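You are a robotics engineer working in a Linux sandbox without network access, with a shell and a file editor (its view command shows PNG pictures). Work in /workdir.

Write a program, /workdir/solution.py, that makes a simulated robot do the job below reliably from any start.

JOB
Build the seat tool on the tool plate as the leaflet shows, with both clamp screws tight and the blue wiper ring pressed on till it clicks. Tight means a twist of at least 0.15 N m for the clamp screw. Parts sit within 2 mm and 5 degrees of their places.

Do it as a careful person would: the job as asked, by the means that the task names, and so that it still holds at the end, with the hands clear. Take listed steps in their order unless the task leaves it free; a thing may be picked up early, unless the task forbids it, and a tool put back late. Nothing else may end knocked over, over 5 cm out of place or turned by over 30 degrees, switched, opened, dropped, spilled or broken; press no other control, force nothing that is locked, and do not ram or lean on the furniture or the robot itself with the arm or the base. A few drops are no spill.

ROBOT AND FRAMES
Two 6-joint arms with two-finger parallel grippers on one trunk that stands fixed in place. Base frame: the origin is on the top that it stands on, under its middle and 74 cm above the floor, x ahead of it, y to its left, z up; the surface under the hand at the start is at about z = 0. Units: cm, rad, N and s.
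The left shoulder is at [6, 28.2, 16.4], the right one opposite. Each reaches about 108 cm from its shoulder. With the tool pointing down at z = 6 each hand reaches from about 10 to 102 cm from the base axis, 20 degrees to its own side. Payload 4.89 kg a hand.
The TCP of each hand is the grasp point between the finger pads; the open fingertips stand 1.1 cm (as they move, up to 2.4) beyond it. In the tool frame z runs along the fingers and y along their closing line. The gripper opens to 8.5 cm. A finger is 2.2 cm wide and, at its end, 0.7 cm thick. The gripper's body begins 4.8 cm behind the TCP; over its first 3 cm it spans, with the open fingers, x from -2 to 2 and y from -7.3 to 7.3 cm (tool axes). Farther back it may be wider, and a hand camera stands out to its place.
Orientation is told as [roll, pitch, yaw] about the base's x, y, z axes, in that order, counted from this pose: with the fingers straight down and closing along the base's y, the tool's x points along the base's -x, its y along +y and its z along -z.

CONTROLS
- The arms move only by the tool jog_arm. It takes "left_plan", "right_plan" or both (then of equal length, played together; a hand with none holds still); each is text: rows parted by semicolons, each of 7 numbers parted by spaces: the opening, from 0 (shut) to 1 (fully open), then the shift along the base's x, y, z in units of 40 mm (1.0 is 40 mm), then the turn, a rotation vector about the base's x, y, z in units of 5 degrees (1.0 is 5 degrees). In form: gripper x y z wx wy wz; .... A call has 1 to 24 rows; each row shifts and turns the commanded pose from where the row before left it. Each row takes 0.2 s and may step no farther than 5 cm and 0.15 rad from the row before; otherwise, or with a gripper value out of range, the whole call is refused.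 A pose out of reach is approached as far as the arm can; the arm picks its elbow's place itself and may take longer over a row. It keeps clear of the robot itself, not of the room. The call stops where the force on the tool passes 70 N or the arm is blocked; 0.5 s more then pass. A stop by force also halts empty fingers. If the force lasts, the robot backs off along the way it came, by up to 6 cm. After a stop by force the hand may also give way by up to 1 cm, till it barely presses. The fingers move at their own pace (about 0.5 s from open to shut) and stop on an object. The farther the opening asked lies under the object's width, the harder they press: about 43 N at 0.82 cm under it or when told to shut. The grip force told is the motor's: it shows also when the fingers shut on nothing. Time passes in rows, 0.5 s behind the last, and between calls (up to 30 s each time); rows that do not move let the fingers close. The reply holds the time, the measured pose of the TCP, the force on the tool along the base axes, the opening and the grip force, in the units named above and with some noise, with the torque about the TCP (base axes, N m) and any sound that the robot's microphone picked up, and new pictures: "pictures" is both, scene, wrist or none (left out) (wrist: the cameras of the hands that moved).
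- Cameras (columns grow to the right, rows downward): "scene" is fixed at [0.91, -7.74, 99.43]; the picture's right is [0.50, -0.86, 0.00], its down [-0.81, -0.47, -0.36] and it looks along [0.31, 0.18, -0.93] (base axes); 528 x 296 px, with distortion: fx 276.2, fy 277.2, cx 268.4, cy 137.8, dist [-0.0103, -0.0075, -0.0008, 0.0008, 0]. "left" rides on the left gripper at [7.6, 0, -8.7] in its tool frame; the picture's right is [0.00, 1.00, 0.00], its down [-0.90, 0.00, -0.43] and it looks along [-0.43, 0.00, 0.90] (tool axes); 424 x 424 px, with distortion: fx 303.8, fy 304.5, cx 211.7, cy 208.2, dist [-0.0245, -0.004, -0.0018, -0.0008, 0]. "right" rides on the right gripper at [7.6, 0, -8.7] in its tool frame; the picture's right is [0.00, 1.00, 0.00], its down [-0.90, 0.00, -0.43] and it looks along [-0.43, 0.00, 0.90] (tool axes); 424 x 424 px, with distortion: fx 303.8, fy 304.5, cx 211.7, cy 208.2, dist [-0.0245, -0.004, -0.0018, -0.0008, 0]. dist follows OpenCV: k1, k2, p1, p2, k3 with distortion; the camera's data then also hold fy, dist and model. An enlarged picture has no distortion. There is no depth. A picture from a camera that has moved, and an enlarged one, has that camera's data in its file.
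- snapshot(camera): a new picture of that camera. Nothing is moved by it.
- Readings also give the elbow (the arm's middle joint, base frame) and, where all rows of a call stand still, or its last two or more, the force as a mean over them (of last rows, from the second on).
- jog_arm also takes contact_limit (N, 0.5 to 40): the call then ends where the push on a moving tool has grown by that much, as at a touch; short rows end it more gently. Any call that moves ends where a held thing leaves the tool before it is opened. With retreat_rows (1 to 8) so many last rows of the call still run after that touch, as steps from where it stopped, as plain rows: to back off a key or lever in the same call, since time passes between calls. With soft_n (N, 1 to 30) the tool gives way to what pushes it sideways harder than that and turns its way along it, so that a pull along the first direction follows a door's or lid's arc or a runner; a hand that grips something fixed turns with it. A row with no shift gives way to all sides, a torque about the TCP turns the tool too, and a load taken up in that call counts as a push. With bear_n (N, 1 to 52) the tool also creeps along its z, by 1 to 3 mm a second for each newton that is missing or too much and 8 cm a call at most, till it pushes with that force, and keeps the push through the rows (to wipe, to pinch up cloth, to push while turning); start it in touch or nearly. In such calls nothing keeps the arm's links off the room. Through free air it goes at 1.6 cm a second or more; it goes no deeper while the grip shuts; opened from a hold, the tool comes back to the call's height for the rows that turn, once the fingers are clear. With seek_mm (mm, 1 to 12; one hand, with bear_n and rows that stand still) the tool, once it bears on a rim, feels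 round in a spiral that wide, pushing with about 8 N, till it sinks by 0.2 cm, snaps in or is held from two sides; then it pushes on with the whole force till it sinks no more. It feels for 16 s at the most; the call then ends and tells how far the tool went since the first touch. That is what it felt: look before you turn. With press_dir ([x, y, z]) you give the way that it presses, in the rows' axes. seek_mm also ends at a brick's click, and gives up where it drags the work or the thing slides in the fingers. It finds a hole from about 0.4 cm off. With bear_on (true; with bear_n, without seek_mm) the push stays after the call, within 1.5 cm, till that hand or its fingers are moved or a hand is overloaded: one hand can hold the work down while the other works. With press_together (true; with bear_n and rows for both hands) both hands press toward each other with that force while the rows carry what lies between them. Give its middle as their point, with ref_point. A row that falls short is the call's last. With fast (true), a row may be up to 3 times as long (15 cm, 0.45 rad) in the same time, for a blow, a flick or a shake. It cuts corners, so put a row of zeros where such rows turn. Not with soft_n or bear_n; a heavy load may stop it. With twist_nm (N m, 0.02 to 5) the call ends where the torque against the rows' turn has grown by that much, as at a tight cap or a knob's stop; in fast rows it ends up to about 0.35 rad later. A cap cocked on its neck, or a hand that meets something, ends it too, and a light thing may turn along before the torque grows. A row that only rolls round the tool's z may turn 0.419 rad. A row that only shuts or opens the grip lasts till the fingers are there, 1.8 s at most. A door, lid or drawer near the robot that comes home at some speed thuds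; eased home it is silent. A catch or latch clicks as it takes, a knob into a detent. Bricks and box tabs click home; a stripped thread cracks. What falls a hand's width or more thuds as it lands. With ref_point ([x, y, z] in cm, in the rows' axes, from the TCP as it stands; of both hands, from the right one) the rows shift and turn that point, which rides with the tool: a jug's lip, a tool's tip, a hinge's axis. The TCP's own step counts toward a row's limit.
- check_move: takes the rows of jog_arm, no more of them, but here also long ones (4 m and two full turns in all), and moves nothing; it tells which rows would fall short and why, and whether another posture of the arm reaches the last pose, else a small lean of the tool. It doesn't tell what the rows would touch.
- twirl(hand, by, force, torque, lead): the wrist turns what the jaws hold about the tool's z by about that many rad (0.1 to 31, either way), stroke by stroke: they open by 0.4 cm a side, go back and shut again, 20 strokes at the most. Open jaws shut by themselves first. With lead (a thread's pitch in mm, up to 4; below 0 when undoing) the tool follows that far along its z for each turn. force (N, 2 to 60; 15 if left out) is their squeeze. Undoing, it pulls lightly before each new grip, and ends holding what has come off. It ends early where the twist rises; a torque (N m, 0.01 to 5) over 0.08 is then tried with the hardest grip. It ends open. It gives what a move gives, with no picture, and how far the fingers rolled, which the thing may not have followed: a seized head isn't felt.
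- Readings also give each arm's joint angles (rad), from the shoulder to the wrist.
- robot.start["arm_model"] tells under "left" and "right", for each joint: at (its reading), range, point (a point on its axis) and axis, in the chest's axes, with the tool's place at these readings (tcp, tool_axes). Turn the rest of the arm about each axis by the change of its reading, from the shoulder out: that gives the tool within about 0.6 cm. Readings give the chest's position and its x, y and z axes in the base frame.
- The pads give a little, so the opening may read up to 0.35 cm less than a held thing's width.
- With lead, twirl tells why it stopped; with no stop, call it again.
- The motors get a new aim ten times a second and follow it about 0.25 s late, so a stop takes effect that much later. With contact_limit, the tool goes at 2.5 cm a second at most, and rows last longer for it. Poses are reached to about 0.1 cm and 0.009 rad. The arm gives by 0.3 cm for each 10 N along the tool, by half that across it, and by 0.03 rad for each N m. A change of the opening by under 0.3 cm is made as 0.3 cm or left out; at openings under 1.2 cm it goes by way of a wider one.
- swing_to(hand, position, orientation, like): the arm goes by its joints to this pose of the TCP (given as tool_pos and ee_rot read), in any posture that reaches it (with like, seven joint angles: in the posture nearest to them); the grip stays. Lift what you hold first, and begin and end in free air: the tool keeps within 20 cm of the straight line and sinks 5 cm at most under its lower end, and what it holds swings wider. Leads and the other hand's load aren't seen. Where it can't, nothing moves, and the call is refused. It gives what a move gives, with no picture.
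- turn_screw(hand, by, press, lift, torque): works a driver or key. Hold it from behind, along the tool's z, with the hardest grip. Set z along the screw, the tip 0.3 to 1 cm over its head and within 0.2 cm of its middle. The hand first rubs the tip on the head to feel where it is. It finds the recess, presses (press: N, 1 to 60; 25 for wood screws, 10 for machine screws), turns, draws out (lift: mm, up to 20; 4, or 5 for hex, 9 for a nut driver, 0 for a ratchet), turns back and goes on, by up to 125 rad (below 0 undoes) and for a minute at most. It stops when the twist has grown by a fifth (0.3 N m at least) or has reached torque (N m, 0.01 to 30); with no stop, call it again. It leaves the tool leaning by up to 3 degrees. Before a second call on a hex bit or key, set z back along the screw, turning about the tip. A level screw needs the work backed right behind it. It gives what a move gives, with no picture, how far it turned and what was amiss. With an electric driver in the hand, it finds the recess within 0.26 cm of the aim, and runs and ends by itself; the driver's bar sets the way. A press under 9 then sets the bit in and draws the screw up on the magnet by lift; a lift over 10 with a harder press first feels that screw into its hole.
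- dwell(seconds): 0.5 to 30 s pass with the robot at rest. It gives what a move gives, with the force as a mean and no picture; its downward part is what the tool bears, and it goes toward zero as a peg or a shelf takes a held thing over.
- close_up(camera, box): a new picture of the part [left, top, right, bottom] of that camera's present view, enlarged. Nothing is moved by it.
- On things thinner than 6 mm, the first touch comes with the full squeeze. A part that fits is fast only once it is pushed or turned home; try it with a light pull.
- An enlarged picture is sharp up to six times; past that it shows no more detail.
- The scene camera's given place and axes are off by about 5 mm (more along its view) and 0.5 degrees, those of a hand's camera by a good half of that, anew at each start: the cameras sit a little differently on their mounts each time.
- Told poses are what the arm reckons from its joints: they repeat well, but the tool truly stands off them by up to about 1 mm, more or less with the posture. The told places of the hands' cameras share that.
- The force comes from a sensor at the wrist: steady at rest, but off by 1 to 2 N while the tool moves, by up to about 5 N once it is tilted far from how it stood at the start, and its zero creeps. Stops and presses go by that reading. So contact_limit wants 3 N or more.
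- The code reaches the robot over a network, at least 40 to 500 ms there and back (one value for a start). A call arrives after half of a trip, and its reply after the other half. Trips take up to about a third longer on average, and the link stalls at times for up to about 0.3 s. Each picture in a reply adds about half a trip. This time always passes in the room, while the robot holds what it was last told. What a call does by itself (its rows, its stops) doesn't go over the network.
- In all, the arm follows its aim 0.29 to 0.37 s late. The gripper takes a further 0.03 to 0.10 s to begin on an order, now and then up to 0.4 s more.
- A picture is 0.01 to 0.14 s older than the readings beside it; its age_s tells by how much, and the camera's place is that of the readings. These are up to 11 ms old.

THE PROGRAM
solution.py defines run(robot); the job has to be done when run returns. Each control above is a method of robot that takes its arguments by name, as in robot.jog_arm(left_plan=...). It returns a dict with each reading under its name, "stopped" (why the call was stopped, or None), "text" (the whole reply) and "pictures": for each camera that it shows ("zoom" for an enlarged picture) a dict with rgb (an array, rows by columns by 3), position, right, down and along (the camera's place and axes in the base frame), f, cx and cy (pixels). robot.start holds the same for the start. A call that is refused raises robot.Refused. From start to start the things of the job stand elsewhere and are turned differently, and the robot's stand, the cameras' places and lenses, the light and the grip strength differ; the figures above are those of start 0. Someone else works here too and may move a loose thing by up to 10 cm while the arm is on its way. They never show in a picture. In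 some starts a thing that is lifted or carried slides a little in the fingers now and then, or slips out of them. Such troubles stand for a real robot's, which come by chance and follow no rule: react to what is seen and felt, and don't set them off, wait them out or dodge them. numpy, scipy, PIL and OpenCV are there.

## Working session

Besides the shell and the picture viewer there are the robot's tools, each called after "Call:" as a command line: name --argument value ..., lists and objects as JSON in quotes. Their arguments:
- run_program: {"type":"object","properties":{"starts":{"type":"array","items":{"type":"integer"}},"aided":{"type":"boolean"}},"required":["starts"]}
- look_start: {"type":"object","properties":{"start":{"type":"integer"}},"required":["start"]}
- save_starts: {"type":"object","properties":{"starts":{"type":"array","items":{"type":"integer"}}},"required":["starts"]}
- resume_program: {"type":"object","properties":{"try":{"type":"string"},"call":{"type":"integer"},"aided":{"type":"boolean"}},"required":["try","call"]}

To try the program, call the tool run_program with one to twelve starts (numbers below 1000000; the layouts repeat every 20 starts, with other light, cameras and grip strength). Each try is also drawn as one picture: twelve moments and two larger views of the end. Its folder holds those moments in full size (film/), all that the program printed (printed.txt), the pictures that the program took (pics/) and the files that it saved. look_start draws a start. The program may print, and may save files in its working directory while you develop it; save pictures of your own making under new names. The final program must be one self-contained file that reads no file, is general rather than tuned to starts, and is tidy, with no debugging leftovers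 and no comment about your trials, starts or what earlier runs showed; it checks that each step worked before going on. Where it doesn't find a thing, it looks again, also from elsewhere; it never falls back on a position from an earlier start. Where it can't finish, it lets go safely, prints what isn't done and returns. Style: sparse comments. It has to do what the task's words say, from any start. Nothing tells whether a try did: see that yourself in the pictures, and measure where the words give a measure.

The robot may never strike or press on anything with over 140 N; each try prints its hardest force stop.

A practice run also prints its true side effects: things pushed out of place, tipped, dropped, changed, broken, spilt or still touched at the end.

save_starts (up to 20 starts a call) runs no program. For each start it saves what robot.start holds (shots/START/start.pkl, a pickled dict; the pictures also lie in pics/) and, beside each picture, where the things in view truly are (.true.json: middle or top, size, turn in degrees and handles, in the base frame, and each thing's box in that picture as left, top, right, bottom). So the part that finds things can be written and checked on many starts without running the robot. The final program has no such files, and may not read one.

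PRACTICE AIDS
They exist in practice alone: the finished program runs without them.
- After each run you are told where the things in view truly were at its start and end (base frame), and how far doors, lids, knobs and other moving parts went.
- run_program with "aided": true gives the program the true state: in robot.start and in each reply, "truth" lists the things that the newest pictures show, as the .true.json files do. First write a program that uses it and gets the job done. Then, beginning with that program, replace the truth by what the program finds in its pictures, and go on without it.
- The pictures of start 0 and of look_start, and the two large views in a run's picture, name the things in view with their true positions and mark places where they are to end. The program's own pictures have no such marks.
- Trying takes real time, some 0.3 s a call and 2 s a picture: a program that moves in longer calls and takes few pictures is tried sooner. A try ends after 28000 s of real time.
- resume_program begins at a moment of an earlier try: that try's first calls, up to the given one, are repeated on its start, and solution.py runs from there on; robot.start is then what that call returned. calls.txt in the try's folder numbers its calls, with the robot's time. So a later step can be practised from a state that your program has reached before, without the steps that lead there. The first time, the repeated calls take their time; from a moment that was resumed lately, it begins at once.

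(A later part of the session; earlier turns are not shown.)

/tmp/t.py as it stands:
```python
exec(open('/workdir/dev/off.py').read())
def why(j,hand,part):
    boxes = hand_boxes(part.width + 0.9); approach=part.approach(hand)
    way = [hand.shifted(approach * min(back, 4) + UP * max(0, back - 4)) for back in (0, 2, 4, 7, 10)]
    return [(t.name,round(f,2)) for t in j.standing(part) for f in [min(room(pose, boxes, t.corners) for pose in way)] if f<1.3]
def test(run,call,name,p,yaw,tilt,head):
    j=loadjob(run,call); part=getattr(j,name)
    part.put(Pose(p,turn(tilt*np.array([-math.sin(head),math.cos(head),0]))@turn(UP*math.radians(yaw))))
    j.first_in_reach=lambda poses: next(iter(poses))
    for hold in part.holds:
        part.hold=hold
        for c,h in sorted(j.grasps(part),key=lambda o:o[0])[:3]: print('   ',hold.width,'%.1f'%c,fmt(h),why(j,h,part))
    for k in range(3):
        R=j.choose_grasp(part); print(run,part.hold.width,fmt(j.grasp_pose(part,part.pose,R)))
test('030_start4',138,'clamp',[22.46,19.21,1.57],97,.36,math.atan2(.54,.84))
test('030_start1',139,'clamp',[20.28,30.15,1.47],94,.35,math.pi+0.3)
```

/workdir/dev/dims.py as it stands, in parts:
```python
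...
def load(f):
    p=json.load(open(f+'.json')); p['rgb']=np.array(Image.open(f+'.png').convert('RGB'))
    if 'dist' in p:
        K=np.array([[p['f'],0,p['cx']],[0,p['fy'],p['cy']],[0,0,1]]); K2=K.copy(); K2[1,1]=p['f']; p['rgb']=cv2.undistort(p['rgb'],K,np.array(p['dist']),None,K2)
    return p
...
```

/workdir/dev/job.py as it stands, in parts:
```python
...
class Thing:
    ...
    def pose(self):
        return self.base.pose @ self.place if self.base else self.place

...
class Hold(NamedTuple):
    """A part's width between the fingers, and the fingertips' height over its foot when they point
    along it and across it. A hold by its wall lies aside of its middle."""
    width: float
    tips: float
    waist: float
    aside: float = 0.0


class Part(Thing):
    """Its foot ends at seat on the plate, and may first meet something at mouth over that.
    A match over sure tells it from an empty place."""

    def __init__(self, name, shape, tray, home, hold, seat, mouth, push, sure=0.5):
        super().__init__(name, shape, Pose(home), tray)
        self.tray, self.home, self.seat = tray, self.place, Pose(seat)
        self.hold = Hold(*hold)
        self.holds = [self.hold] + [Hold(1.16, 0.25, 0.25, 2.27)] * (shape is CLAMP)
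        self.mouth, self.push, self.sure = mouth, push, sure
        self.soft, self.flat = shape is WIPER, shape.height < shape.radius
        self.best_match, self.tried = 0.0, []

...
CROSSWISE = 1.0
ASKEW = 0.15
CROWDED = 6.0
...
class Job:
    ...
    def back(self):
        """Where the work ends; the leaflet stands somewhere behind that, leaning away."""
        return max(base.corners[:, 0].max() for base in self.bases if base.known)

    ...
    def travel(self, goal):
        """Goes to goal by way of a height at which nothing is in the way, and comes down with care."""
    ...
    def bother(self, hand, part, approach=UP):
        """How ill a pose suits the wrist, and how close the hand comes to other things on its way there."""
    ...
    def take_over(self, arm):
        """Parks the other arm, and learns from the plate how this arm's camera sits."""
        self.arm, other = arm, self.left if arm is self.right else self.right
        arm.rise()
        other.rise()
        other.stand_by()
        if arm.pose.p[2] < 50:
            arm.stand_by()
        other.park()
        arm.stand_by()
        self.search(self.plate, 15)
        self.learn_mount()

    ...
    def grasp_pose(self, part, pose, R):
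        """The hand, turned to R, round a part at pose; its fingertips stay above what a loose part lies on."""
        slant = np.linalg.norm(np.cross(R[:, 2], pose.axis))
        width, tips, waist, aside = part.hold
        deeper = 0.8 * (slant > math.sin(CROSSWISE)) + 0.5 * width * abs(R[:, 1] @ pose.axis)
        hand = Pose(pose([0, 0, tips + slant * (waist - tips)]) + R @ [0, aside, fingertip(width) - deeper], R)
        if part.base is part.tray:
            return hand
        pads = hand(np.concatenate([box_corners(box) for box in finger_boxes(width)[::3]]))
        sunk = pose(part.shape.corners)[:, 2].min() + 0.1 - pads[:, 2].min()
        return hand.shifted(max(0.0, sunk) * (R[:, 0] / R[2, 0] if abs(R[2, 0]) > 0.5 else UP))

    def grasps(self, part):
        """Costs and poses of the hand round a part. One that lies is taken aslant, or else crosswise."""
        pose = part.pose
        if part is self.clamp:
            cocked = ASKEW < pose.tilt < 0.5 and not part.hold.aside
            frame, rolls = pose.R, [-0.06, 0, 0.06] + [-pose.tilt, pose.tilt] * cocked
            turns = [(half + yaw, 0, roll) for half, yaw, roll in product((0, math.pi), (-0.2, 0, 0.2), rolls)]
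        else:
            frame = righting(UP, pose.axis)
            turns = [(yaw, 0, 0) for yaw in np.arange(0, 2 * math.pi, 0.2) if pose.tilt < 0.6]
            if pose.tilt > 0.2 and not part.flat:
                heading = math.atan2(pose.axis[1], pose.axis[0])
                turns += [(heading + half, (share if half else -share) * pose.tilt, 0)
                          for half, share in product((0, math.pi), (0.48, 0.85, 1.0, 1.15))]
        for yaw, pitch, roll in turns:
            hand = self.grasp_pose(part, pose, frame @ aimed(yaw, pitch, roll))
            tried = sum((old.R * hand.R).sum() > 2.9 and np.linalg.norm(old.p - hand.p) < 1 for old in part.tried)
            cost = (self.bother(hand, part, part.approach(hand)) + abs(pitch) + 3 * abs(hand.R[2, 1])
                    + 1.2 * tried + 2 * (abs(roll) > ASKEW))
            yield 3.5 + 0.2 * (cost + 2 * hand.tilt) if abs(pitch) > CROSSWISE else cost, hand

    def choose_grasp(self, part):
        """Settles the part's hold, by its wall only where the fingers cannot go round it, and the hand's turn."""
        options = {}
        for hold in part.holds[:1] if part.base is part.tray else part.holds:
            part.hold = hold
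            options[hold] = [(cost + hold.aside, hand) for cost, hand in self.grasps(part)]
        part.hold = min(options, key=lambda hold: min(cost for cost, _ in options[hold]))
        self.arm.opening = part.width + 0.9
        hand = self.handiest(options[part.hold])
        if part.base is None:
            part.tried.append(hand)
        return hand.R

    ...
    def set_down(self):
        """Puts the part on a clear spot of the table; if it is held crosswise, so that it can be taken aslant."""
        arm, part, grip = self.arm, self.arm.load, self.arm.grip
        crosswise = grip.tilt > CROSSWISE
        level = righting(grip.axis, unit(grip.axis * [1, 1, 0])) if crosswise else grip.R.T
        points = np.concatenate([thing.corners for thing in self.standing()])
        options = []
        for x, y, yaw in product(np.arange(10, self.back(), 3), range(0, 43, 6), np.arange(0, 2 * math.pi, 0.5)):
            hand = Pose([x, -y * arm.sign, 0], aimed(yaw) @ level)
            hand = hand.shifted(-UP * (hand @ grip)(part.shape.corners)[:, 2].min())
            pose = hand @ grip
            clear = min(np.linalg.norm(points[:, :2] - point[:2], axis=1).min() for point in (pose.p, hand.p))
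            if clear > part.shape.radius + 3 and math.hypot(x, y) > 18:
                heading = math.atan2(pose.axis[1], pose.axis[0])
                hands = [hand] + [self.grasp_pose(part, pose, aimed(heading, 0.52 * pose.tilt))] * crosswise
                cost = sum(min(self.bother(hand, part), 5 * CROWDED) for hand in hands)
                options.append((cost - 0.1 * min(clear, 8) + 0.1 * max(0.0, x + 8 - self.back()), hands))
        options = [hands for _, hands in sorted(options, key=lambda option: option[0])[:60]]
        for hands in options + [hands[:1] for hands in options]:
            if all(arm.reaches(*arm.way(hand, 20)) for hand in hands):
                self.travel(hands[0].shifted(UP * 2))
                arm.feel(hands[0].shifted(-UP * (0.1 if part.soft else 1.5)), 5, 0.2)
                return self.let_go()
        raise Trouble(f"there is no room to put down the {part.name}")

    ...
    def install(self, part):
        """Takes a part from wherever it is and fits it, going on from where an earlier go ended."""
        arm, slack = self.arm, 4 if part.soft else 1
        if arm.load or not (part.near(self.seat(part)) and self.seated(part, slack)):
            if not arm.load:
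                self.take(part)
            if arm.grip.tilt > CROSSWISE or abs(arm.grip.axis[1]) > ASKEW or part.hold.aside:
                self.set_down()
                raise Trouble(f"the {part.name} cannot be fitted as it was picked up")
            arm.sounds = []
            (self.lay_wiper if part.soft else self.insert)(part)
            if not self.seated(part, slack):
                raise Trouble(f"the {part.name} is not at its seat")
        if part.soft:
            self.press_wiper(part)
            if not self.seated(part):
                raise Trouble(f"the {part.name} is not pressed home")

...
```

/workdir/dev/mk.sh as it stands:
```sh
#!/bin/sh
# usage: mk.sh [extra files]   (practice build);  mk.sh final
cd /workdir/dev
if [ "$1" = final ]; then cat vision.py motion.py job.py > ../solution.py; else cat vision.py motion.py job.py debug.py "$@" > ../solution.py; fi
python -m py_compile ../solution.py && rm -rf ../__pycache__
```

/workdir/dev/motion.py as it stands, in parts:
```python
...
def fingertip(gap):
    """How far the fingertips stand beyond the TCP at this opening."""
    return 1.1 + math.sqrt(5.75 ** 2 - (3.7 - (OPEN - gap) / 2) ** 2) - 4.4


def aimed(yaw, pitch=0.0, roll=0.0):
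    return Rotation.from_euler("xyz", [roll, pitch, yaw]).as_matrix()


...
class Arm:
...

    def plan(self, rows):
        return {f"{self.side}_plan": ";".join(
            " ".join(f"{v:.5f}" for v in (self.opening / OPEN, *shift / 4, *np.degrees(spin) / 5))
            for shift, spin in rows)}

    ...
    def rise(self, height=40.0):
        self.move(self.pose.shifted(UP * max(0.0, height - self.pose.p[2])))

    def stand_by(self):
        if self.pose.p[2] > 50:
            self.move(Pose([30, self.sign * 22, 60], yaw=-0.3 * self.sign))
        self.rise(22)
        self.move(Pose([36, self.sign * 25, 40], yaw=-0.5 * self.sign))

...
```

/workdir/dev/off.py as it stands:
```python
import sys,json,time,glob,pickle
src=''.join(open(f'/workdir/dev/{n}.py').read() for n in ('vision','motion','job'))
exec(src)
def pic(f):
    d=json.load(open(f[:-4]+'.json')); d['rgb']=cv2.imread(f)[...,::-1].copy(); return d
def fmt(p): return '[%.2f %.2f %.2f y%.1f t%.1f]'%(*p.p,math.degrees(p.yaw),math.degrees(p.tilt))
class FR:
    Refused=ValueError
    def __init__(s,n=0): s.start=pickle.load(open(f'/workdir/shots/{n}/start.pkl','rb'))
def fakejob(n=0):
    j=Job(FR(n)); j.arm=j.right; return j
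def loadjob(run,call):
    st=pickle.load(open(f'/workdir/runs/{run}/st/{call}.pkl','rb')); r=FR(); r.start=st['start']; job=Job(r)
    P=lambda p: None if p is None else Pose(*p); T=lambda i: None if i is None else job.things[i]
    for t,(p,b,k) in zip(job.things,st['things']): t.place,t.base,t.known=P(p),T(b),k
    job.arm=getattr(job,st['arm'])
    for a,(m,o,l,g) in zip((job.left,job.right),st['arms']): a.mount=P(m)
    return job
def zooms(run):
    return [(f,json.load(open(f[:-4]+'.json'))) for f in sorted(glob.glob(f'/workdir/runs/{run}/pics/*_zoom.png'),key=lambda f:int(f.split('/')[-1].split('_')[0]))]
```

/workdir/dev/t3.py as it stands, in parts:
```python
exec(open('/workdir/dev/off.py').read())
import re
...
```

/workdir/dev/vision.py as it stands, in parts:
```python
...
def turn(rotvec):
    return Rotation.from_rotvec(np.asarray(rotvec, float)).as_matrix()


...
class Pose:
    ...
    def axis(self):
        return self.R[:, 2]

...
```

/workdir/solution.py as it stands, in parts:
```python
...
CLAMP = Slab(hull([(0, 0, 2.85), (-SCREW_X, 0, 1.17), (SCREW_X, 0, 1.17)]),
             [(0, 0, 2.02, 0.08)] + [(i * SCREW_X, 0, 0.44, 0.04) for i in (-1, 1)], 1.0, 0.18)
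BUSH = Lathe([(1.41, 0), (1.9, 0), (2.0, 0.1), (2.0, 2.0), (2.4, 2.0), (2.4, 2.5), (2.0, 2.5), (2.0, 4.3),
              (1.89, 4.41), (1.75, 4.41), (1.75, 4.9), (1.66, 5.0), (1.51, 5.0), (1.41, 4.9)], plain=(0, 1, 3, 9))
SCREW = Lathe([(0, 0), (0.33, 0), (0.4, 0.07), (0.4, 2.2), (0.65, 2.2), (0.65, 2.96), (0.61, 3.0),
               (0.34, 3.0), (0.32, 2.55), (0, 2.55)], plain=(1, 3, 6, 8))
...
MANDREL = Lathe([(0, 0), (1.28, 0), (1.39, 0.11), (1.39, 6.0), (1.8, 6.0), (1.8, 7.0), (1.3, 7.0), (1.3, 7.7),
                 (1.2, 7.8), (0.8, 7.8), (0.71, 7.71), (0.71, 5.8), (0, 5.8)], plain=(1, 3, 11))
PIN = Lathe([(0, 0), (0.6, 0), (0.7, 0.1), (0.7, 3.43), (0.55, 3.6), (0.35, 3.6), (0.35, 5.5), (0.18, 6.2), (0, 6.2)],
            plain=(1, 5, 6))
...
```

```bash
cd /workdir; python - <<'E'
p='dev/job.py'; s=open(p).read()
def rep(a,b,n=1):
    global s
    assert s.count(a)==n,(a,s.count(a)); s=s.replace(a,b)
rep('''            cocked = ASKEW < pose.tilt < 0.5 and not part.hold.aside
            frame, rolls = pose.R, [-0.06, 0, 0.06] + [-pose.tilt, pose.tilt] * cocked
''','''            frame, rolls = pose.R, [-0.06, 0, 0.06] + [-pose.tilt, pose.tilt] * (ASKEW < pose.tilt < 0.5)
''')
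rep('''        deeper = 0.8 * (slant > math.sin(CROSSWISE)) + 0.5 * width * abs(R[:, 1] @ pose.axis)
        hand = Pose(pose([0, 0, tips + slant * (waist - tips)]) + R @ [0, aside, fingertip(width) - deeper], R)
''','''        across = R[:, 1] @ pose.R
        deeper = 0.8 * (slant > math.sin(CROSSWISE)) + 0.5 * width * abs(across[2])
        point = pose([*(aside * across[:2]), tips + slant * (waist - tips)])
        hand = Pose(point + R[:, 2] * (fingertip(width) - deeper), R)
''')
open(p,'w').write(s)
E
python /tmp/t.py; dev/mk.sh f1.py
```

```text
    5.7 11.7 [22.51 19.48 3.06 y87.8 t12.9] [('bush tray', np.float64(1.0)), ('hex key', np.float64(0.0)), ('holder', np.float64(0.61)), ('holder', np.float64(0.57))]
    5.7 11.8 [22.51 19.42 2.90 y98.6 t9.0] [('bush tray', np.float64(0.89)), ('hex key', np.float64(0.0)), ('holder', np.float64(0.61)), ('holder', np.float64(0.53))]
    5.7 12.0 [22.53 19.35 2.86 y109.4 t5.0] [('bush tray', np.float64(0.86)), ('hex key', np.float64(0.0)), ('holder', np.float64(0.53)), ('holder', np.float64(0.49))]
    1.16 3.2 [20.54 18.83 4.77 y109.4 t5.0] [('holder', np.float64(0.37))]
    1.16 3.5 [20.40 19.39 4.70 y98.6 t9.0] [('holder', np.float64(0.21))]
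    1.16 3.8 [20.38 19.97 4.59 y87.8 t12.9] [('holder', np.float64(0.09))]
030_start4 1.16 [20.54 18.83 4.77 y109.4 t5.0]
030_start4 1.16 [20.38 19.97 4.59 y87.8 t12.9]
030_start4 1.16 [20.54 18.83 4.77 y109.4 t5.0]
    5.7 5.6 [19.54 30.00 4.48 y93.2 t39.8] [('bush tray', np.float64(0.2)), ('holder', np.float64(1.0))]
    5.7 5.7 [19.54 30.07 4.49 y81.0 t39.1] [('bush tray', np.float64(0.1)), ('holder', np.float64(1.02))]
    5.7 5.9 [19.55 29.94 4.43 y105.3 t40.1] [('bush tray', np.float64(0.08)), ('holder', np.float64(1.04))]
    1.16 2.3 [21.59 30.48 4.80 y-74.5 t16.6] [('holder', np.float64(0.52))]
    1.16 2.5 [21.45 30.44 4.78 y-74.5 t20.1] [('holder', np.float64(0.51))]
    1.16 2.7 [21.68 30.01 4.77 y-85.9 t16.7] [('holder', np.float64(0.34))]
030_start1 1.16 [21.59 30.48 4.80 y-74.5 t16.6]
030_start1 1.16 [21.67 29.53 4.72 y-97.2 t17.0]
030_start1 5.7 [19.54 30.00 4.48 y93.2 t39.8]
```

Call:
run_program --starts '[1,3,4,5]' --aided true

```text
start 1: the program ran to its end; ended at 665 s after 451 calls; force stops 0; side effects: none; picture: runs/031_start1/film.png
truly, at the start (base frame, cm): tool plate middle [17.5, 8.2, 1.4], turned 169.0 degrees; bronze guide bush middle [28.3, 22.9, 3.0], turned -87.0 degrees; oval clamp middle [20.9, 30.4, 1.8], turned -87.0 degrees; seat mandrel middle [27.8, -10.5, 4.4], turned -78.0 degrees; pilot pin middle [29.5, -18.3, 3.6], turned -78.0 degrees; brass setting ring middle [22.9, -19.7, 1.6], turned -78.0 degrees; blue wiper ring middle [21.2, -11.9, 1.0], turned -78.0 degrees; seat tool leaflet middle [51.8, -5.8, 13.3], turned -78.0 degrees; yellow hex key middle [28.1, 32.5, 6.2], turned -87.0 degrees; mandrel tray middle [25.4, -15.1, 1.0], turned -78.0 degrees
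truly, at the end (base frame, cm): tool plate middle [17.5, 8.2, 1.4], turned 169.0 degrees; bronze guide bush middle [17.5, 8.2, 3.3], turned -71.0 degrees; oval clamp middle [17.4, 8.2, 3.8], turned -12.0 degrees; seat mandrel middle [27.8, -10.5, 4.4], turned -78.0 degrees; pilot pin middle [29.5, -18.3, 3.6], turned -78.0 degrees; brass setting ring middle [22.9, -19.7, 1.6], turned -78.0 degrees; clamp screw middle [21.3, 7.5, 4.2], turned -170.0 degrees; clamp screw middle [13.7, 8.9, 4.2], turned 104.0 degrees; blue wiper ring middle [21.2, -11.9, 1.0], turned -78.0 degrees; yellow hex key middle [28.2, 32.5, 6.2], turned -87.0 degrees; bush tray middle [24.4, 27.9, 2.4], turned -87.0 degrees; mandrel tray middle [25.4, -15.1, 1.0], turned -78.0 degrees
>> drop #50 guide bush 0.85 True
  !! #50 insert the guide bush is not in the fingers
>> drop #129 oval clamp 0.50 True
  !! #129 insert the oval clamp is not in the fingers
>> drop #188 first clamp screw 0.85 True
  !! #188 insert the first clamp screw is not in the fingers
>> drop #265 second clamp screw 0.00 False
  !! #265 insert the second clamp screw is not in the fingers
  !! #359 install the second clamp screw cannot be fitted as it was picked up
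  !! #426 take_over the right arm could not move as planned
  !! #429 take_over the right arm could not move as planned
  !! #432 take_over the right arm could not move as planned
  !! #435 take_over the right arm could not move as planned
  !! #438 take_over the right arm could not move as planned
  !! #441 take_over the right arm could not move as planned
  !! #444 take_over the right arm could not move as planned
  !! #447 take_over the right arm could not move as planned
  !! #450 take_over the right arm could not move as planned
Trouble: the right arm could not move as planned
Not done: fitting the wiper ring, fitting the seat mandrel, fitting the pilot pin, fitting the setting ring
END #451 t665 cpu 127

start 3: the program ran to its end; ended at 978 s after 569 calls; force stops 0; side effects: none; picture: runs/031_start3/film.png
truly, at the start (base frame, cm): tool plate middle [22.2, 3.0, 1.4], turned -31.0 degrees; bronze guide bush middle [28.3, 25.3, 3.0], turned -88.0 degrees; oval clamp middle [21.1, 33.1, 1.8], turned -88.0 degrees; seat mandrel middle [28.3, -13.3, 4.4], turned -82.0 degrees; pilot pin middle [29.4, -21.3, 3.6], turned -82.0 degrees; brass setting ring middle [22.7, -22.2, 1.6], turned -82.0 degrees; blue wiper ring middle [21.6, -14.2, 1.0], turned -82.0 degrees; yellow hex key middle [28.4, 35.0, 6.2], turned -88.0 degrees; seat tool leaflet middle [51.6, 15.5, 13.3], turned -92.0 degrees; bush tray middle [24.5, 30.4, 2.4], turned -88.0 degrees; mandrel tray middle [25.5, -17.8, 1.0], turned -82.0 degrees
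truly, at the end (base frame, cm): tool plate middle [22.1, 2.9, 1.4], turned -31.0 degrees; bronze guide bush middle [22.0, 3.0, 3.3], turned -88.0 degrees; oval clamp middle [22.0, 3.0, 3.8], turned -32.0 degrees; seat mandrel middle [22.0, 3.0, 4.5], turned -72.0 degrees; pilot pin middle [22.0, 3.0, 9.5], turned -73.0 degrees; brass setting ring middle [22.1, 3.0, 8.0], turned -138.0 degrees; clamp screw middle [25.4, 0.9, 4.2], turned 22.0 degrees; clamp screw middle [18.7, 5.0, 4.2], turned -30.0 degrees; blue wiper ring middle [22.0, 3.0, 5.7], turned -88.0 degrees; mandrel tray middle [25.5, -17.7, 1.0], turned -83.0 degrees; seat tool leaflet middle [51.6, 15.5, 13.3], turned -92.0 degrees; yellow hex key middle [28.4, 35.0, 6.2], turned -88.0 degrees; bush tray middle [24.5, 30.4, 2.4], turned -88.0 degrees
>> drop #46 guide bush 0.50 True
  !! #46 insert the guide bush is not in the fingers
>> drop #113 oval clamp 0.50 True
  !! #113 insert the oval clamp is not in the fingers
>> drop #179 first clamp screw 0.00 False
  !! #179 insert the first clamp screw is not in the fingers
>> drop #239 second clamp screw 0.00 False
  !! #239 insert the second clamp screw is not in the fingers
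>> drop #324 wiper ring 1.00 False
  !! #324 lay_wiper the wiper ring is not in the fingers
  !! #361 take the wiper ring is not in the fingers
>> drop #395 seat mandrel 0.30 True
  !! #395 insert the seat mandrel is not in the fingers
>> drop #462 pilot pin 0.00 False
  !! #462 insert the pilot pin is not in the fingers
>> drop #511 setting ring 0.00 False
  !! #511 insert the setting ring is not in the fingers
The seat tool is built.
END #569 t978 cpu 220

start 4: the program ran to its end; ended at 421 s after 484 calls; force stops 0; side effects: none; picture: runs/031_start4/film.png
truly, at the start (base frame, cm): tool plate middle [25.4, -8.4, 1.4], turned -169.0 degrees; bronze guide bush middle [28.6, 10.8, 3.0], turned -90.0 degrees; oval clamp middle [21.6, 18.8, 1.8], turned -90.0 degrees; seat mandrel middle [29.2, -23.8, 4.4], turned -93.0 degrees; pilot pin middle [28.8, -31.8, 3.6], turned -93.0 degrees; brass setting ring middle [22.0, -31.4, 1.6], turned -93.0 degrees; clamp screw middle [23.8, 10.8, 2.0], turned -90.0 degrees; clamp screw middle [20.2, 10.8, 2.0], turned -90.0 degrees; blue wiper ring middle [22.4, -23.5, 1.0], turned -93.0 degrees; seat tool leaflet middle [51.9, -0.2, 13.3], turned -95.0 degrees; yellow hex key middle [29.0, 20.4, 6.2], turned -90.0 degrees; bush tray middle [25.0, 16.0, 2.4], turned -90.0 degrees
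truly, at the end (base frame, cm): tool plate middle [25.4, -8.4, 1.4], turned -169.0 degrees; bronze guide bush middle [21.8, 40.7, 2.3], turned 167.0 degrees; oval clamp middle [21.6, 18.8, 1.8], turned -90.0 degrees; seat mandrel middle [29.2, -23.8, 4.4], turned -93.0 degrees; pilot pin middle [28.8, -31.8, 3.6], turned -93.0 degrees; brass setting ring middle [22.0, -31.4, 1.6], turned -93.0 degrees; clamp screw middle [23.8, 10.8, 2.0], turned -90.0 degrees; clamp screw middle [20.2, 10.8, 2.0], turned -90.0 degrees; yellow hex key middle [29.0, 20.4, 6.2], turned -90.0 degrees; bush tray middle [25.0, 16.0, 2.4], turned -90.0 degrees
>> drop #50 guide bush 0.30 False
  !! #50 insert the guide bush is not in the fingers
  !! #194 install the guide bush cannot be fitted as it was picked up
  !! #338 install the guide bush cannot be fitted as it was picked up
  !! #363 choose_grasp the right arm cannot reach the place
  !! #387 choose_grasp the right arm cannot reach the place
  !! #411 choose_grasp the right arm cannot reach the place
  !! #435 choose_grasp the right arm cannot reach the place
  !! #459 choose_grasp the right arm cannot reach the place
  !! #483 choose_grasp the right arm cannot reach the place
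Trouble: the right arm cannot reach the place
Not done: fitting the guide bush, fitting the oval clamp, fitting the first clamp screw, fitting the second clamp screw, fitting the wiper ring, fitting the seat mandrel, fitting the pilot pin, fitting the setting ring
END #484 t421 cpu 166

start 5: the program ran to its end; ended at 808 s after 480 calls; force stops 0; side effects: none; picture: runs/031_start5/film.png
truly, at the start (base frame, cm): tool plate middle [31.4, 1.1, 1.4], turned 88.0 degrees; bronze guide bush middle [33.6, 15.8, 3.0], turned -90.0 degrees; oval clamp middle [26.6, 23.8, 1.8], turned -90.0 degrees; seat mandrel middle [34.3, -19.7, 4.4], turned -111.0 degrees; pilot pin middle [31.3, -27.1, 3.6], turned -111.0 degrees; brass setting ring middle [25.0, -24.6, 1.6], turned -111.0 degrees; clamp screw middle [28.8, 15.8, 2.0], turned -90.0 degrees; clamp screw middle [25.2, 15.8, 2.0], turned -90.0 degrees; blue wiper ring middle [27.9, -17.2, 1.0], turned -111.0 degrees; seat tool leaflet middle [58.0, -10.6, 13.3], turned -88.0 degrees; yellow hex key middle [34.0, 25.4, 6.2], turned -90.0 degrees; mandrel tray middle [29.6, -22.1, 1.0], turned -111.0 degrees; bush tray middle [30.0, 21.0, 2.4], turned -90.0 degrees
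truly, at the end (base frame, cm): tool plate middle [31.4, 1.1, 1.4], turned 88.0 degrees; bronze guide bush middle [31.4, 1.1, 3.3], turned -47.0 degrees; oval clamp middle [31.4, 1.1, 3.8], turned -91.0 degrees; seat mandrel middle [34.3, -19.7, 4.4], turned -111.0 degrees; pilot pin middle [31.3, -27.1, 3.6], turned -111.0 degrees; brass setting ring middle [25.0, -24.6, 1.6], turned -111.0 degrees; clamp screw middle [29.2, 13.7, 1.0], turned -124.0 degrees; clamp screw middle [24.2, 16.2, 2.0], turned -92.0 degrees; blue wiper ring middle [27.9, -17.2, 1.0], turned -111.0 degrees; yellow hex key middle [33.5, 25.4, 6.2], turned -92.0 degrees; bush tray middle [29.3, 21.2, 2.4], turned -92.0 degrees; seat tool leaflet middle [58.0, -10.6, 13.3], turned -88.0 degrees; mandrel tray middle [29.6, -22.1, 1.0], turned -111.0 degrees
>> drop #50 guide bush 0.50 False
>> drop #89 oval clamp 0.50 True
  !! #89 insert the oval clamp is not in the fingers
  !! #116 take the oval clamp does not come up
  !! #120 check_plate the oval clamp is not in the fingers
>> drop #185 first clamp screw 0.03 False
  !! #185 insert the first clamp screw is not in the fingers
  !! #224 take something is in the way of the first clamp screw
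  !! #263 take something is in the way of the first clamp screw
  !! #296 take something is in the way of the first clamp screw
  !! #329 take something is in the way of the first clamp screw
  !! #365 take something is in the way of the first clamp screw
  !! #404 take something is in the way of the first clamp screw
  !! #440 take something is in the way of the first clamp screw
  !! #479 take something is in the way of the first clamp screw
Trouble: something is in the way of the first clamp screw
Not done: fitting the first clamp screw, fitting the second clamp screw, fitting the wiper ring, fitting the seat mandrel, fitting the pilot pin, fitting the setting ring
END #480 t808 cpu 247
```

```bash
cd /workdir; grep -n "" runs/031_start1/log.txt | sed -n '/#4[012][0-9] t/,$p' | cut -c1-330 | tail -42 | head -22; echo; grep -v " hunt m " runs/031_start4/log.txt | sed -n '/>> drop/,$p' | cut -c1-200 | head -60
```

```text
258:      #416 t618 contact_limit=6 [12.13, 10.0, 8.32] F [1.1, -0.6, 4.7] Mz 0.06 gap 1.27 42.5 stopped in row 5 (right hand): touch 
259:        T#417 clamp screw [21.3  7.5  4.2] turn -170.00 tilt 0
260:        T#417 clamp screw [13.7  8.9  4.2] turn 104.00 tilt 0
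261:      #417 t622 bear_n=8 seek_mm=4 press_dir=[0, 0, -1] [12.28, 9.89, 6.9] F [0.0, -0.1, 3.0] Mz 0.04 gap 1.23 43.1 the right tool went since the first touch: [0.19, -0.12, -1.37] | stopped in row 3 (right hand): it sank and bears again, or is held from two sides 
262:      #418 t624 contact_limit=6 [12.28, 9.9, 6.89] F [-0.3, -0.2, 2.9] Mz -0.07 gap 1.23 42.8 stopped in row 3 (right hand): touch 
263:    ov102 seated m 0.80 [13.69 8.91 2.71 y-11.2 t0.6] true-est [ 0.01  0.   -0.01] tilt 0
264:    seated -> True
265:#424 t633 take_over left
266:      #426 t637 [14.52, 8.34, 36.03] F [0.0, 0.3, 0.3] Mz 0.0 gap 8.51 0.1 right hand out of reach, approached as far as the arm can: row 9 (row 9: the arm would meet the other arm; short by 1.1 cm and 0.0 rad) 
267:  !! #426 take_over the right arm could not move as planned
268:#427 t638 take_over left
269:      #429 t640 [14.52, 8.35, 36.01] F [-0.2, -0.1, 0.3] Mz -0.01 gap 8.51 0.1 right hand out of reach, approached as far as the arm can: row 1 (row 1: the arm would meet the other arm; short by 2.0 cm and 0.0 rad) 
270:  !! #429 take_over the right arm could not move as planned
271:#430 t641 take_over left
272:      #432 t644 [14.52, 8.35, 36.02] F [-0.4, -0.3, 0.2] Mz -0.02 gap 8.51 0.1 right hand out of reach, approached as far as the arm can: row 1 (row 1: the arm would meet the other arm; short by 2.0 cm and 0.0 rad) 
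273:  !! #432 take_over the right arm could not move as planned
274:#433 t645 take_over left
275:      #435 t647 [14.52, 8.35, 36.02] F [-0.2, -0.3, 0.5] Mz -0.01 gap 8.51 0.1 right hand out of reach, approached as far as the arm can: row 1 (row 1: the arm would meet the other arm; short by 2.0 cm and 0.0 rad) 
276:  !! #435 take_over the right arm could not move as planned
277:#436 t648 take_over left
278:      #438 t650 [14.52, 8.35, 36.01] F [-0.4, 0.2, 0.5] Mz -0.01 gap 8.51 0.0 right hand out of reach, approached as far as the arm can: row 1 (row 1: the arm would meet the other arm; short by 2.0 cm and 0.0 rad) 
279:  !! #438 take_over the right arm could not move as planned

>> drop #50 guide bush 0.30 False
  !! #50 insert the guide bush is not in the fingers
#51 t73 install guide bush
#51 t73 take guide bush
#52 t74 hunt guide bush [26.92  4.97  0.  ] 1.50
    ov17 confirm m 0.70 [25.35 3.56 1.94 y1.0 t77.7] true-est [-0.   -0.03  0.03] tilt 78
    ov18 confirm m 0.68 [25.37 3.57 2.01 y0.3 t78.0] true-est [-0.01 -0.04 -0.03] tilt 78
    confirm -> True
    found [25.37 3.57 2.01 y6.7 t78.0] true-est [-0.01 -0.04 -0.03] tilt 78
    grasp [0.00 0.00 0.00 y95.9 t0.0]
    ov19 take m 0.87 [25.34 3.60 1.94 y6.7 t78.0] true-est [ 0.01 -0.07  0.04] tilt 78
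        T#71 bronze guide bush [26.   1.1  2.4] turn -26.00 tilt 80
        T#77 bronze guide bush [25.5  1.3  2.4] turn -28.00 tilt 80
        T#78 bronze guide bush [25.6  1.3  4.7] turn -29.00 tilt 80
#78 t119 set_down
        T#190 bronze guide bush [26.6 36.  12.4] turn -88.00 tilt 91
        T#191 bronze guide bush [26.6 36.   4.3] turn -88.00 tilt 91
        T#192 bronze guide bush [26.6 36.   2.3] turn -90.00 tilt 90
      #192 t139 contact_limit=5 [25.09, 35.98, 3.89] F [0.0, -0.2, -1.6] Mz -0.02 gap 3.96 26.7 stopped in row 14 (right hand): touch 
        T#194 bronze guide bush [26.6 36.4  2.4] turn -90.00 tilt 90
  !! #194 install the guide bush cannot be fitted as it was picked up
#195 t147 install guide bush
#195 t147 take guide bush
#196 t148 hunt guide bush [29.04 35.99  0.  ] 1.50
    ov21 confirm m 0.70 [29.15 36.43 2.38 y11.3 t90.2] true-est [-0.05 -0.03  0.03] tilt 90
    ov22 confirm m 0.64 [29.17 36.45 2.41 y3.3 t90.0] true-est [-0.07 -0.06 -0.  ] tilt 90
    confirm -> True
    found [29.17 36.45 2.40 y-10.3 t90.0] true-est [-0.07 -0.06 -0.  ] tilt 90
    grasp [0.00 0.00 0.00 y-0.1 t0.0]
    ov23 take m 0.85 [29.19 36.43 2.40 y-10.3 t90.0] true-est [-0.09 -0.03  0.01] tilt 90
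        T#222 bronze guide bush [26.8 36.4  4.6] turn -90.00 tilt 90
#222 t197 set_down
        T#334 bronze guide bush [21.6 40.7  4.7] turn 168.00 tilt 90
        T#335 bronze guide bush [21.7 40.7  4.3] turn 168.00 tilt 90
        T#336 bronze guide bush [21.7 40.7  2.3] turn 168.00 tilt 90
      #336 t213 contact_limit=5 [22.03, 42.06, 3.96] F [-0.7, -0.5, -2.4] Mz -0.02 gap 3.96 28.3 stopped in row 14 (right hand): touch 
  !! #338 install the guide bush cannot be fitted as it was picked up
#339 t220 install guide bush
#339 t220 take guide bush
#340 t221 hunt guide bush [21.25 38.4   0.  ] 1.50
    ov26 confirm m 0.70 [21.20 38.31 2.32 y-1.1 t90.1] true-est [ 0.05 -0.05 -0.02] tilt 90
    ov27 confirm m 0.61 [21.23 38.32 2.37 y-5.3 t89.7] true-est [ 0.01 -0.06 -0.08] tilt 90
    confirm -> True
    found [21.23 38.31 2.37 y20.8 t89.7] true-est [ 0.02 -0.05 -0.08] tilt 90
  !! #363 choose_grasp the right arm cannot reach the place
#364 t256 install guide bush
#364 t256 take guide bush
#365 t258 hunt guide bush [21.23 38.31  0.  ] 1.50
    ov30 confirm m 0.67 [21.20 38.31 2.31 y1.0 t90.2] true-est [ 0.05 -0.05  0.  ] tilt 90
    ov31 confirm m 0.70 [21.26 38.29 2.35 y3.7 t90.0] true-est [-0.   -0.03 -0.06] tilt 90
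    confirm -> True
    found [21.26 38.29 2.35 y-9.5 t90.0] true-est [-0.   -0.03 -0.06] tilt 90
  !! #387 choose_grasp the right arm cannot reach the place
#388 t289 install guide bush
#388 t289 take guide bush
#389 t290 hunt guide bush [21.26 38.29  0.  ] 1.50
    ov34 confirm m 0.69 [21.20 38.27 2.37 y1.4 t90.2] true-est [ 0.05 -0.01 -0.06] tilt 90
    ov35 confirm m 0.68 [21.20 38.27 2.34 y-2.7 t90.1] true-est [ 0.06 -0.01 -0.04] tilt 90
    confirm -> True
    found [21.19 38.27 2.32 y-17.5 t90.1] true-est [ 0.06 -0.01 -0.02] tilt 90
```

```bash
cd /workdir; grep -v " hunt m " runs/031_start5/log.txt | sed -n '/>> drop #89/,$p' | grep -v "find m\|search m" | cut -c1-200 | head -100
```

```text
>> drop #89 oval clamp 0.50 True
  !! #89 insert the oval clamp is not in the fingers
#90 t122 install oval clamp
#90 t122 take oval clamp
#91 t123 hunt oval clamp [29.24 10.37  0.  ] 1.50
    ov28 confirm m 0.61 [27.20 12.70 2.91 y60.6 t41.2] true-est [-0.08  0.04 -0.09] tilt 41
    ov29 confirm m 0.68 [27.18 12.72 2.87 y60.6 t41.1] true-est [-0.06  0.02 -0.05] tilt 41
    confirm -> True
    found [27.18 12.72 2.87 y60.7 t41.1] true-est [-0.06  0.02 -0.05] tilt 41
    grasp [0.00 0.00 0.00 y72.3 t37.7]
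    ov30 take m 0.73 [27.20 12.74 2.84 y60.5 t41.1] true-est [-0.07 -0.   -0.02] tilt 41
        T#115 oval clamp [27.1 12.6  3.5] turn -116.00 tilt 45
        T#116 oval clamp [26.8 13.   3.3] turn -115.00 tilt 51
      #116 t222 contact_limit=15 [26.91, 12.79, 6.58] F [21.0, -14.4, 36.9] Mz 0.08 gap 1.33 32.7 stopped in row 1 (right hand): touch 
  !! #116 take the oval clamp does not come up
        T#117 oval clamp [25.6 13.2 10.4] turn -118.00 tilt 40
        T#117 clamp screw [28. 16.  2.] turn -79.00 tilt 11
        T#117 clamp screw [24.2 16.2  2. ] turn -92.00 tilt 10
        T#117 yellow hex key [33.5 25.5  6.2] turn -92.00 tilt 0
        T#117 bush tray [29.3 21.2  2.4] turn -92.00 tilt 0
#117 t226 install oval clamp
#117 t226 insert oval clamp
    seat_yaw -> 3.14
        T#120 oval clamp [28.2  6.6 11.8] turn -91.00 tilt 7
  !! #120 check_plate the oval clamp is not in the fingers
        T#121 oval clamp [28.2  6.6 12.8] turn -91.00 tilt 7
#121 t231 install oval clamp
#121 t231 take oval clamp
        T#122 oval clamp [28.8  6.6  3.5] turn -90.00 tilt 5
#122 t233 hunt oval clamp [30.43  7.05  0.  ] 1.50
    ov34 confirm m 0.69 [28.82 6.59 3.06 y90.6 t5.7] true-est [-0.01 -0.04 -0.05] tilt 5
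    ov35 confirm m 0.68 [28.79 6.60 3.01 y90.2 t5.1] true-est [ 0.01 -0.04 -0.01] tilt 5
    confirm -> True
    found [28.80 6.60 3.01 y90.2 t5.1] true-est [ 0.01 -0.04 -0.01] tilt 5
    grasp [0.00 0.00 0.00 y90.2 t5.1]
    ov36 take m 0.68 [28.79 6.65 2.98 y90.0 t5.1] true-est [ 0.01 -0.1   0.02] tilt 5
        T#143 oval clamp [28.9  6.6  6. ] turn -90.00 tilt 4
#143 t315 insert oval clamp
    seat_yaw -> 3.14
        T#146 oval clamp [31.6  7.1  8.8] turn -92.00 tilt 1
    ov37 check_plate m 0.76 [31.42 1.13 -0.04 y-91.5 t0.0] 
    ov38 check_grip m 0.70 [31.57 7.17 8.22 y88.5 t0.4] true-est [ 0.02 -0.06  0.08] tilt 1
    ov39 check_grip m 0.70 [31.57 7.16 8.22 y88.5 t0.4] true-est [ 0.02 -0.06  0.08] tilt 1
    grip [0.03 -0.01 -2.07 y-0.2 t0.5] [-0.3  -0.35] 5.67
    seat_yaw -> 3.14
        T#150 oval clamp [31.4  1.1  8.7] turn -92.00 tilt 1
        T#151 oval clamp [31.4  1.1  7.6] turn -92.00 tilt 0
    ov40 check_grip m 0.66 [31.41 1.15 7.05 y87.9 t0.1] true-est [-0.01 -0.05  0.05] tilt 0
    ov41 check_grip m 0.67 [31.41 1.17 7.02 y87.9 t0.2] true-est [-0.01 -0.07  0.08] tilt 0
    grip [0.05 -0.00 -2.09 y-0.3 t0.5] [-0.19 -0.48] 5.67
        T#153 oval clamp [31.4  1.1  6.6] turn -91.00 tilt 0
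        T#158 oval clamp [31.4  1.1  3.8] turn -91.00 tilt 0
      #158 t330 contact_limit=12 [31.39, 1.09, 5.34] F [-1.0, 0.2, -2.4] Mz 0.0 gap 5.67 33.0 stopped in row 13 (right hand): touch 
    ov42 seated m 0.80 [31.42 1.13 3.19 y-91.2 t0.1] true-est [-0.02 -0.03  0.11] tilt 0
    seated -> True
#163 t334 install first clamp screw
#163 t334 take first clamp screw
    grasp [0.00 0.00 0.00 y0.0 t0.0]
    ov44 take m 0.44 [28.30 15.84 0.50 y-89.9 t0.0] true-est [-0.3   0.16  0.  ] tilt 11
        T#179 clamp screw [27.9 15.9  4.5] turn -79.00 tilt 9
#179 t356 insert first clamp screw
    seat_yaw -> 3.14
        T#181 clamp screw [28.3 15.4  5.5] turn -79.00 tilt 9
        T#181 clamp screw [24.2 16.2  2. ] turn -92.00 tilt 10
        T#182 clamp screw [28.4 15.4  4.9] turn -79.00 tilt 9
        T#183 clamp screw [29.2 13.7  1. ] turn -124.00 tilt 81
        T#183 clamp screw [24.2 16.2  2. ] turn -92.00 tilt 10
>> drop #185 first clamp screw 0.03 False
  !! #185 insert the first clamp screw is not in the fingers
#186 t367 install first clamp screw
#186 t367 take first clamp screw
#199 t384 hunt first clamp screw [28.59 15.29  0.  ] 1.50
    ov56 confirm m 0.46 [23.05 16.78 0.62 y0.8 t22.2] true-est [ 0.64 -0.34 -0.01] tilt 10
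    ov57 confirm m 0.40 [23.78 16.62 0.52 y-0.5 t7.7] true-est [ 0.28 -0.28 -0.01] tilt 10
    confirm -> False
    ov58 confirm m 0.48 [28.54 15.03 0.77 y-3.2 t78.9] true-est [ 0.01 -0.01 -0.06] tilt 81
    ov59 confirm m 0.46 [28.45 15.05 0.71 y0.8 t82.5] true-est [ 0.09 -0.03  0.09] tilt 81
    confirm -> True
    found [28.44 15.05 0.71 y5.6 t81.8] true-est [ 0.08 -0.03  0.07] tilt 81
    grasp [0.00 0.00 0.00 y117.1 t0.0]
    ov60 take m 0.69 [28.45 15.10 0.72 y5.6 t81.8] true-est [ 0.08 -0.07  0.06] tilt 81
      #224 t423 contact_limit=8 [29.48, 12.93, 3.49] F [-1.6, -0.2, 0.9] Mz 0.0 gap 2.16 0.5 stopped in row 6 (right hand): touch 
  !! #224 take something is in the way of the first clamp screw
#225 t428 install first clamp screw
#225 t428 take first clamp screw
#238 t444 hunt first clamp screw [28.45 15.1   0.  ] 1.50
    ov73 confirm m 0.45 [24.42 16.28 0.51 y3.2 t7.8] true-est [-0.01 -0.1   0.01] tilt 10
    ov74 confirm m 0.41 [23.12 16.60 0.71 y-1.8 t20.4] true-est [ 0.58 -0.25 -0.12] tilt 10
    confirm -> False
    ov75 confirm m 0.45 [28.59 15.03 0.49 y-9.8 t75.7] true-est [-0.02 -0.02  0.14] tilt 81
    ov76 confirm m 0.46 [28.47 15.00 0.58 y0.4 t77.1] true-est [ 0.04 -0.01  0.09] tilt 81
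    confirm -> True
    found [28.47 15.00 0.57 y-10.5 t76.9] true-est [ 0.04 -0.01  0.09] tilt 81
    grasp [0.00 0.00 0.00 y-61.9 t0.0]
    ov77 take m 0.45 [28.54 14.90 0.56 y-10.5 t76.9] true-est [-0.03  0.08  0.1 ] tilt 81
      #263 t481 contact_limit=8 [29.6, 12.85, 3.48] F [-0.9, 0.0, 0.7] Mz 0.02 gap 2.21 0.1 stopped in row 6 (right hand): touch 
  !! #263 take something is in the way of the first clamp screw
#264 t487 install first clamp screw
#264 t487 take first clamp screw
#277 t505 hunt first clamp screw [28.54 14.9   0.  ] 1.50
```

```bash
cd /workdir; python - <<'E'
p='dev/job.py'; s=open(p).read()
def rep(a,b,n=1):
    global s
    assert s.count(a)==n,(a,s.count(a)); s=s.replace(a,b)
rep('''        arm.rise()
        other.rise()
        other.stand_by()
''','''        for each in (arm, other):
            each.rise(40 if each.pose.p[0] > 45 else 22)
        other.stand_by()
''')
rep('''        self.hold = Hold(*hold)
        self.holds = [self.hold] + [Hold(1.16, 0.25, 0.25, 2.27)] * (shape is CLAMP)
''','''        self.hold = Hold(*hold)
        self.holds = [self.hold] + SPARE_HOLDS.get(shape, [])
''')
rep('''    aside: float = 0.0

''','''    aside: float = 0.0


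SPARE_HOLDS = {CLAMP: [Hold(1.16, 0.25, 0.25, 2.27)], SCREW: [Hold(1.25, 2.22, 1.5)], BUSH: [Hold(4.8, 1.8, 2.3)],
               MANDREL: [Hold(2.75, 5.0, 3.9)], PIN: [Hold(1.38, 2.0, 2.0)]}

''')
rep('''"""Settles the part's hold, by its wall only where the fingers cannot go round it, and the hand's turn."""''','''"""Settles the hand's turn and the part's hold; a spare hold serves only to get it out of a corner."""''')
rep('''[(cost + hold.aside, hand) for''','''[(cost + 2.5 * part.holds.index(hold), hand) for''')
rep("abs(arm.grip.axis[1]) > ASKEW or part.hold.aside:","abs(arm.grip.axis[1]) > ASKEW or part.hold != part.holds[0]:")
rep("np.arange(10, self.back(), 3)","np.arange(10, self.back() + 4, 3)")
rep('''                hands = [hand] + [self.grasp_pose(part, pose, aimed(heading, 0.52 * pose.tilt))] * crosswise
                cost = sum(min(self.bother(hand, part), 5 * CROWDED) for hand in hands)
                options.append((cost - 0.1 * min(clear, 8) + 0.1 * max(0.0, x + 8 - self.back()), hands))
''','''                hands = [hand] + [self.grasp_pose(part, pose, aimed(heading, 0.52 * pose.tilt))] * crosswise
                cost = sum(min(self.bother(hand, part) + 0.2 * arm.stretch(hand), 5 * CROWDED) for hand in hands)
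                options.append((cost - 0.1 * min(clear, 8), hands))
''')
open(p,'w').write(s)
p='dev/motion.py'; s=open(p).read()
rep('''    def plan(self, rows):''','''    def stretch(self, hand):
        """How far the wrist comes towards the end of its reach, or towards the trunk."""
        wrist = hand([0, 0, 27])
        return max(0.0, np.linalg.norm(wrist[:2] - self.base) - 75, 18 - wrist[0])

    def plan(self, rows):''')
open(p,'w').write(s)
E
cat > /tmp/t.py <<'E'
exec(open('/workdir/dev/off.py').read())
def test(run,call):
    st=pickle.load(open(f'/workdir/runs/{run}/st/{call}.pkl','rb')); j=loadjob(run,call)
    a=st['arms'][0 if st['arm']=='left' else 1]; j.arm.load=j.things[a[2]]; j.arm.grip=Pose(*a[3])
    print(run,j.back(),[fmt(b.pose) for b in j.bases if b.known]); n=[0]
    def reaches(*g):
        n[0]+=1
        if n[0]<9: print('  ',fmt(g[-1]),g[-1]([0,0,27]).round(0))
        return n[0]%2==1
    j.arm.reaches=reaches; t=time.time()
    try: j.set_down()
    except Exception as e: print(repr(e)[:50],time.time()-t)
test('031_start4',78); test('030_start5',456); test('030_start1',240)
E
python /tmp/t.py
```

```text
031_start4 34.21818874640039 ['[25.46 -8.38 0.00 y11.4 t0.0]', '[25.06 15.99 -0.00 y-89.8 t0.0]']
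   [37.00 36.00 3.90 y0.0 t12.2] [31. 36. 30.]
   [35.92 36.00 3.95 y180.0 t46.8] [16. 36. 22.]
   [34.00 36.00 3.90 y0.0 t12.2] [28. 36. 30.]
   [32.92 36.00 3.95 y180.0 t46.8] [13. 36. 22.]
   [37.00 30.00 3.90 y-16.2 t12.2] [32. 32. 30.]
   [35.97 30.30 3.95 y163.8 t46.8] [17. 36. 22.]
   [10.00 18.00 3.90 y-102.2 t12.2] [11. 24. 30.]
   [10.23 19.05 3.95 y77.8 t46.8] [14. 38. 22.]
AttributeError("'FR' object has no attribute 'jog_ 1.9218676090240479
030_start5 39.84312750223751 ['[31.38 0.99 0.08 y-91.4 t0.0]', '[30.05 20.93 -0.00 y-89.8 t0.0]', '[29.61 -21.93 0.00 y-111.9 t0.0]']
   [19.00 -6.00 3.30 y114.6 t6.7] [18. -3. 30.]
   [19.68 -7.49 3.39 y-65.4 t46.8] [ 28. -25.  22.]
   [19.00 0.00 3.30 y114.6 t6.7] [18.  3. 30.]
   [19.68 -1.49 3.39 y-65.4 t46.8] [ 28. -19.  22.]
   [19.00 -6.00 3.30 y85.9 t6.7] [19. -3. 30.]
   [18.88 -7.63 3.39 y-94.1 t46.8] [ 17. -27.  22.]
   [19.00 0.00 3.30 y85.9 t6.7] [19.  3. 30.]
   [18.88 -1.63 3.39 y-94.1 t46.8] [ 17. -21.  22.]
AttributeError("'FR' object has no attribute 'jog_ 2.958425521850586
030_start1 33.04580487260332 ['[17.48 8.17 0.01 y-11.0 t0.0]', '[25.08 27.92 -0.00 y-86.8 t0.0]']
   [34.00 0.00 2.08 y114.6 t31.4] [ 40. -13.  25.]
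   [32.98 2.22 2.58 y114.6 t46.8] [25. 20. 21.]
   [34.00 6.00 2.08 y114.6 t31.4] [40. -7. 25.]
   [32.98 8.22 2.58 y114.6 t46.8] [25. 26. 21.]
   [31.00 0.00 2.08 y114.6 t31.4] [ 37. -13.  25.]
   [29.98 2.22 2.58 y114.6 t46.8] [22. 20. 21.]
   [34.00 0.00 2.08 y143.2 t31.4] [45. -8. 25.]
   [32.04 1.46 2.58 y143.2 t46.8] [16. 13. 21.]
AttributeError("'FR' object has no attribute 'jog_ 3.210902452468872
```

```bash
cd /workdir; python - <<'E'
p='dev/job.py'; s=open(p).read()
def rep(a,b,n=1):
    global s
    assert s.count(a)==n,(a,s.count(a)); s=s.replace(a,b)
rep('''SCREW: [Hold(1.25, 2.22, 1.5)], BUSH: [Hold(4.8, 1.8, 2.3)],
               MANDREL: [Hold(2.75, 5.0, 3.9)], PIN: [Hold(1.38, 2.0, 2.0)]}''','''SCREW: [Hold(1.25, 2.22, 1.5)]}''')
rep("sorted(options, key=lambda option: option[0])[:60]]\n        for hands in options","sorted(options, key=lambda option: option[0])[:150]]\n        for hands in options")
rep("for hand in hands):\n                self.travel(hands[0]","for hand in hands[::-1]):\n                self.travel(hands[0]")
open(p,'w').write(s)
p='dev/motion.py'; s=open(p).read()
rep("18 - wrist[0])","23 - wrist[0])")
open(p,'w').write(s)
E
python /tmp/t.py | head -10; dev/mk.sh f1.py
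```

```text
031_start4 34.21818874640039 ['[25.46 -8.38 0.00 y11.4 t0.0]', '[25.06 15.99 -0.00 y-89.8 t0.0]']
   [35.92 36.00 3.95 y180.0 t46.8] [16. 36. 22.]
   [37.00 36.00 3.90 y0.0 t12.2] [31. 36. 30.]
   [35.97 30.30 3.95 y163.8 t46.8] [17. 36. 22.]
   [37.00 30.00 3.90 y-16.2 t12.2] [32. 32. 30.]
   [32.92 36.00 3.95 y180.0 t46.8] [13. 36. 22.]
   [34.00 36.00 3.90 y0.0 t12.2] [28. 36. 30.]
   [32.97 36.30 3.95 y163.8 t46.8] [14. 42. 22.]
   [34.00 36.00 3.90 y-16.2 t12.2] [29. 38. 30.]
AttributeError("'FR' object has no attribute 'jog_ 1.9899873733520508
```

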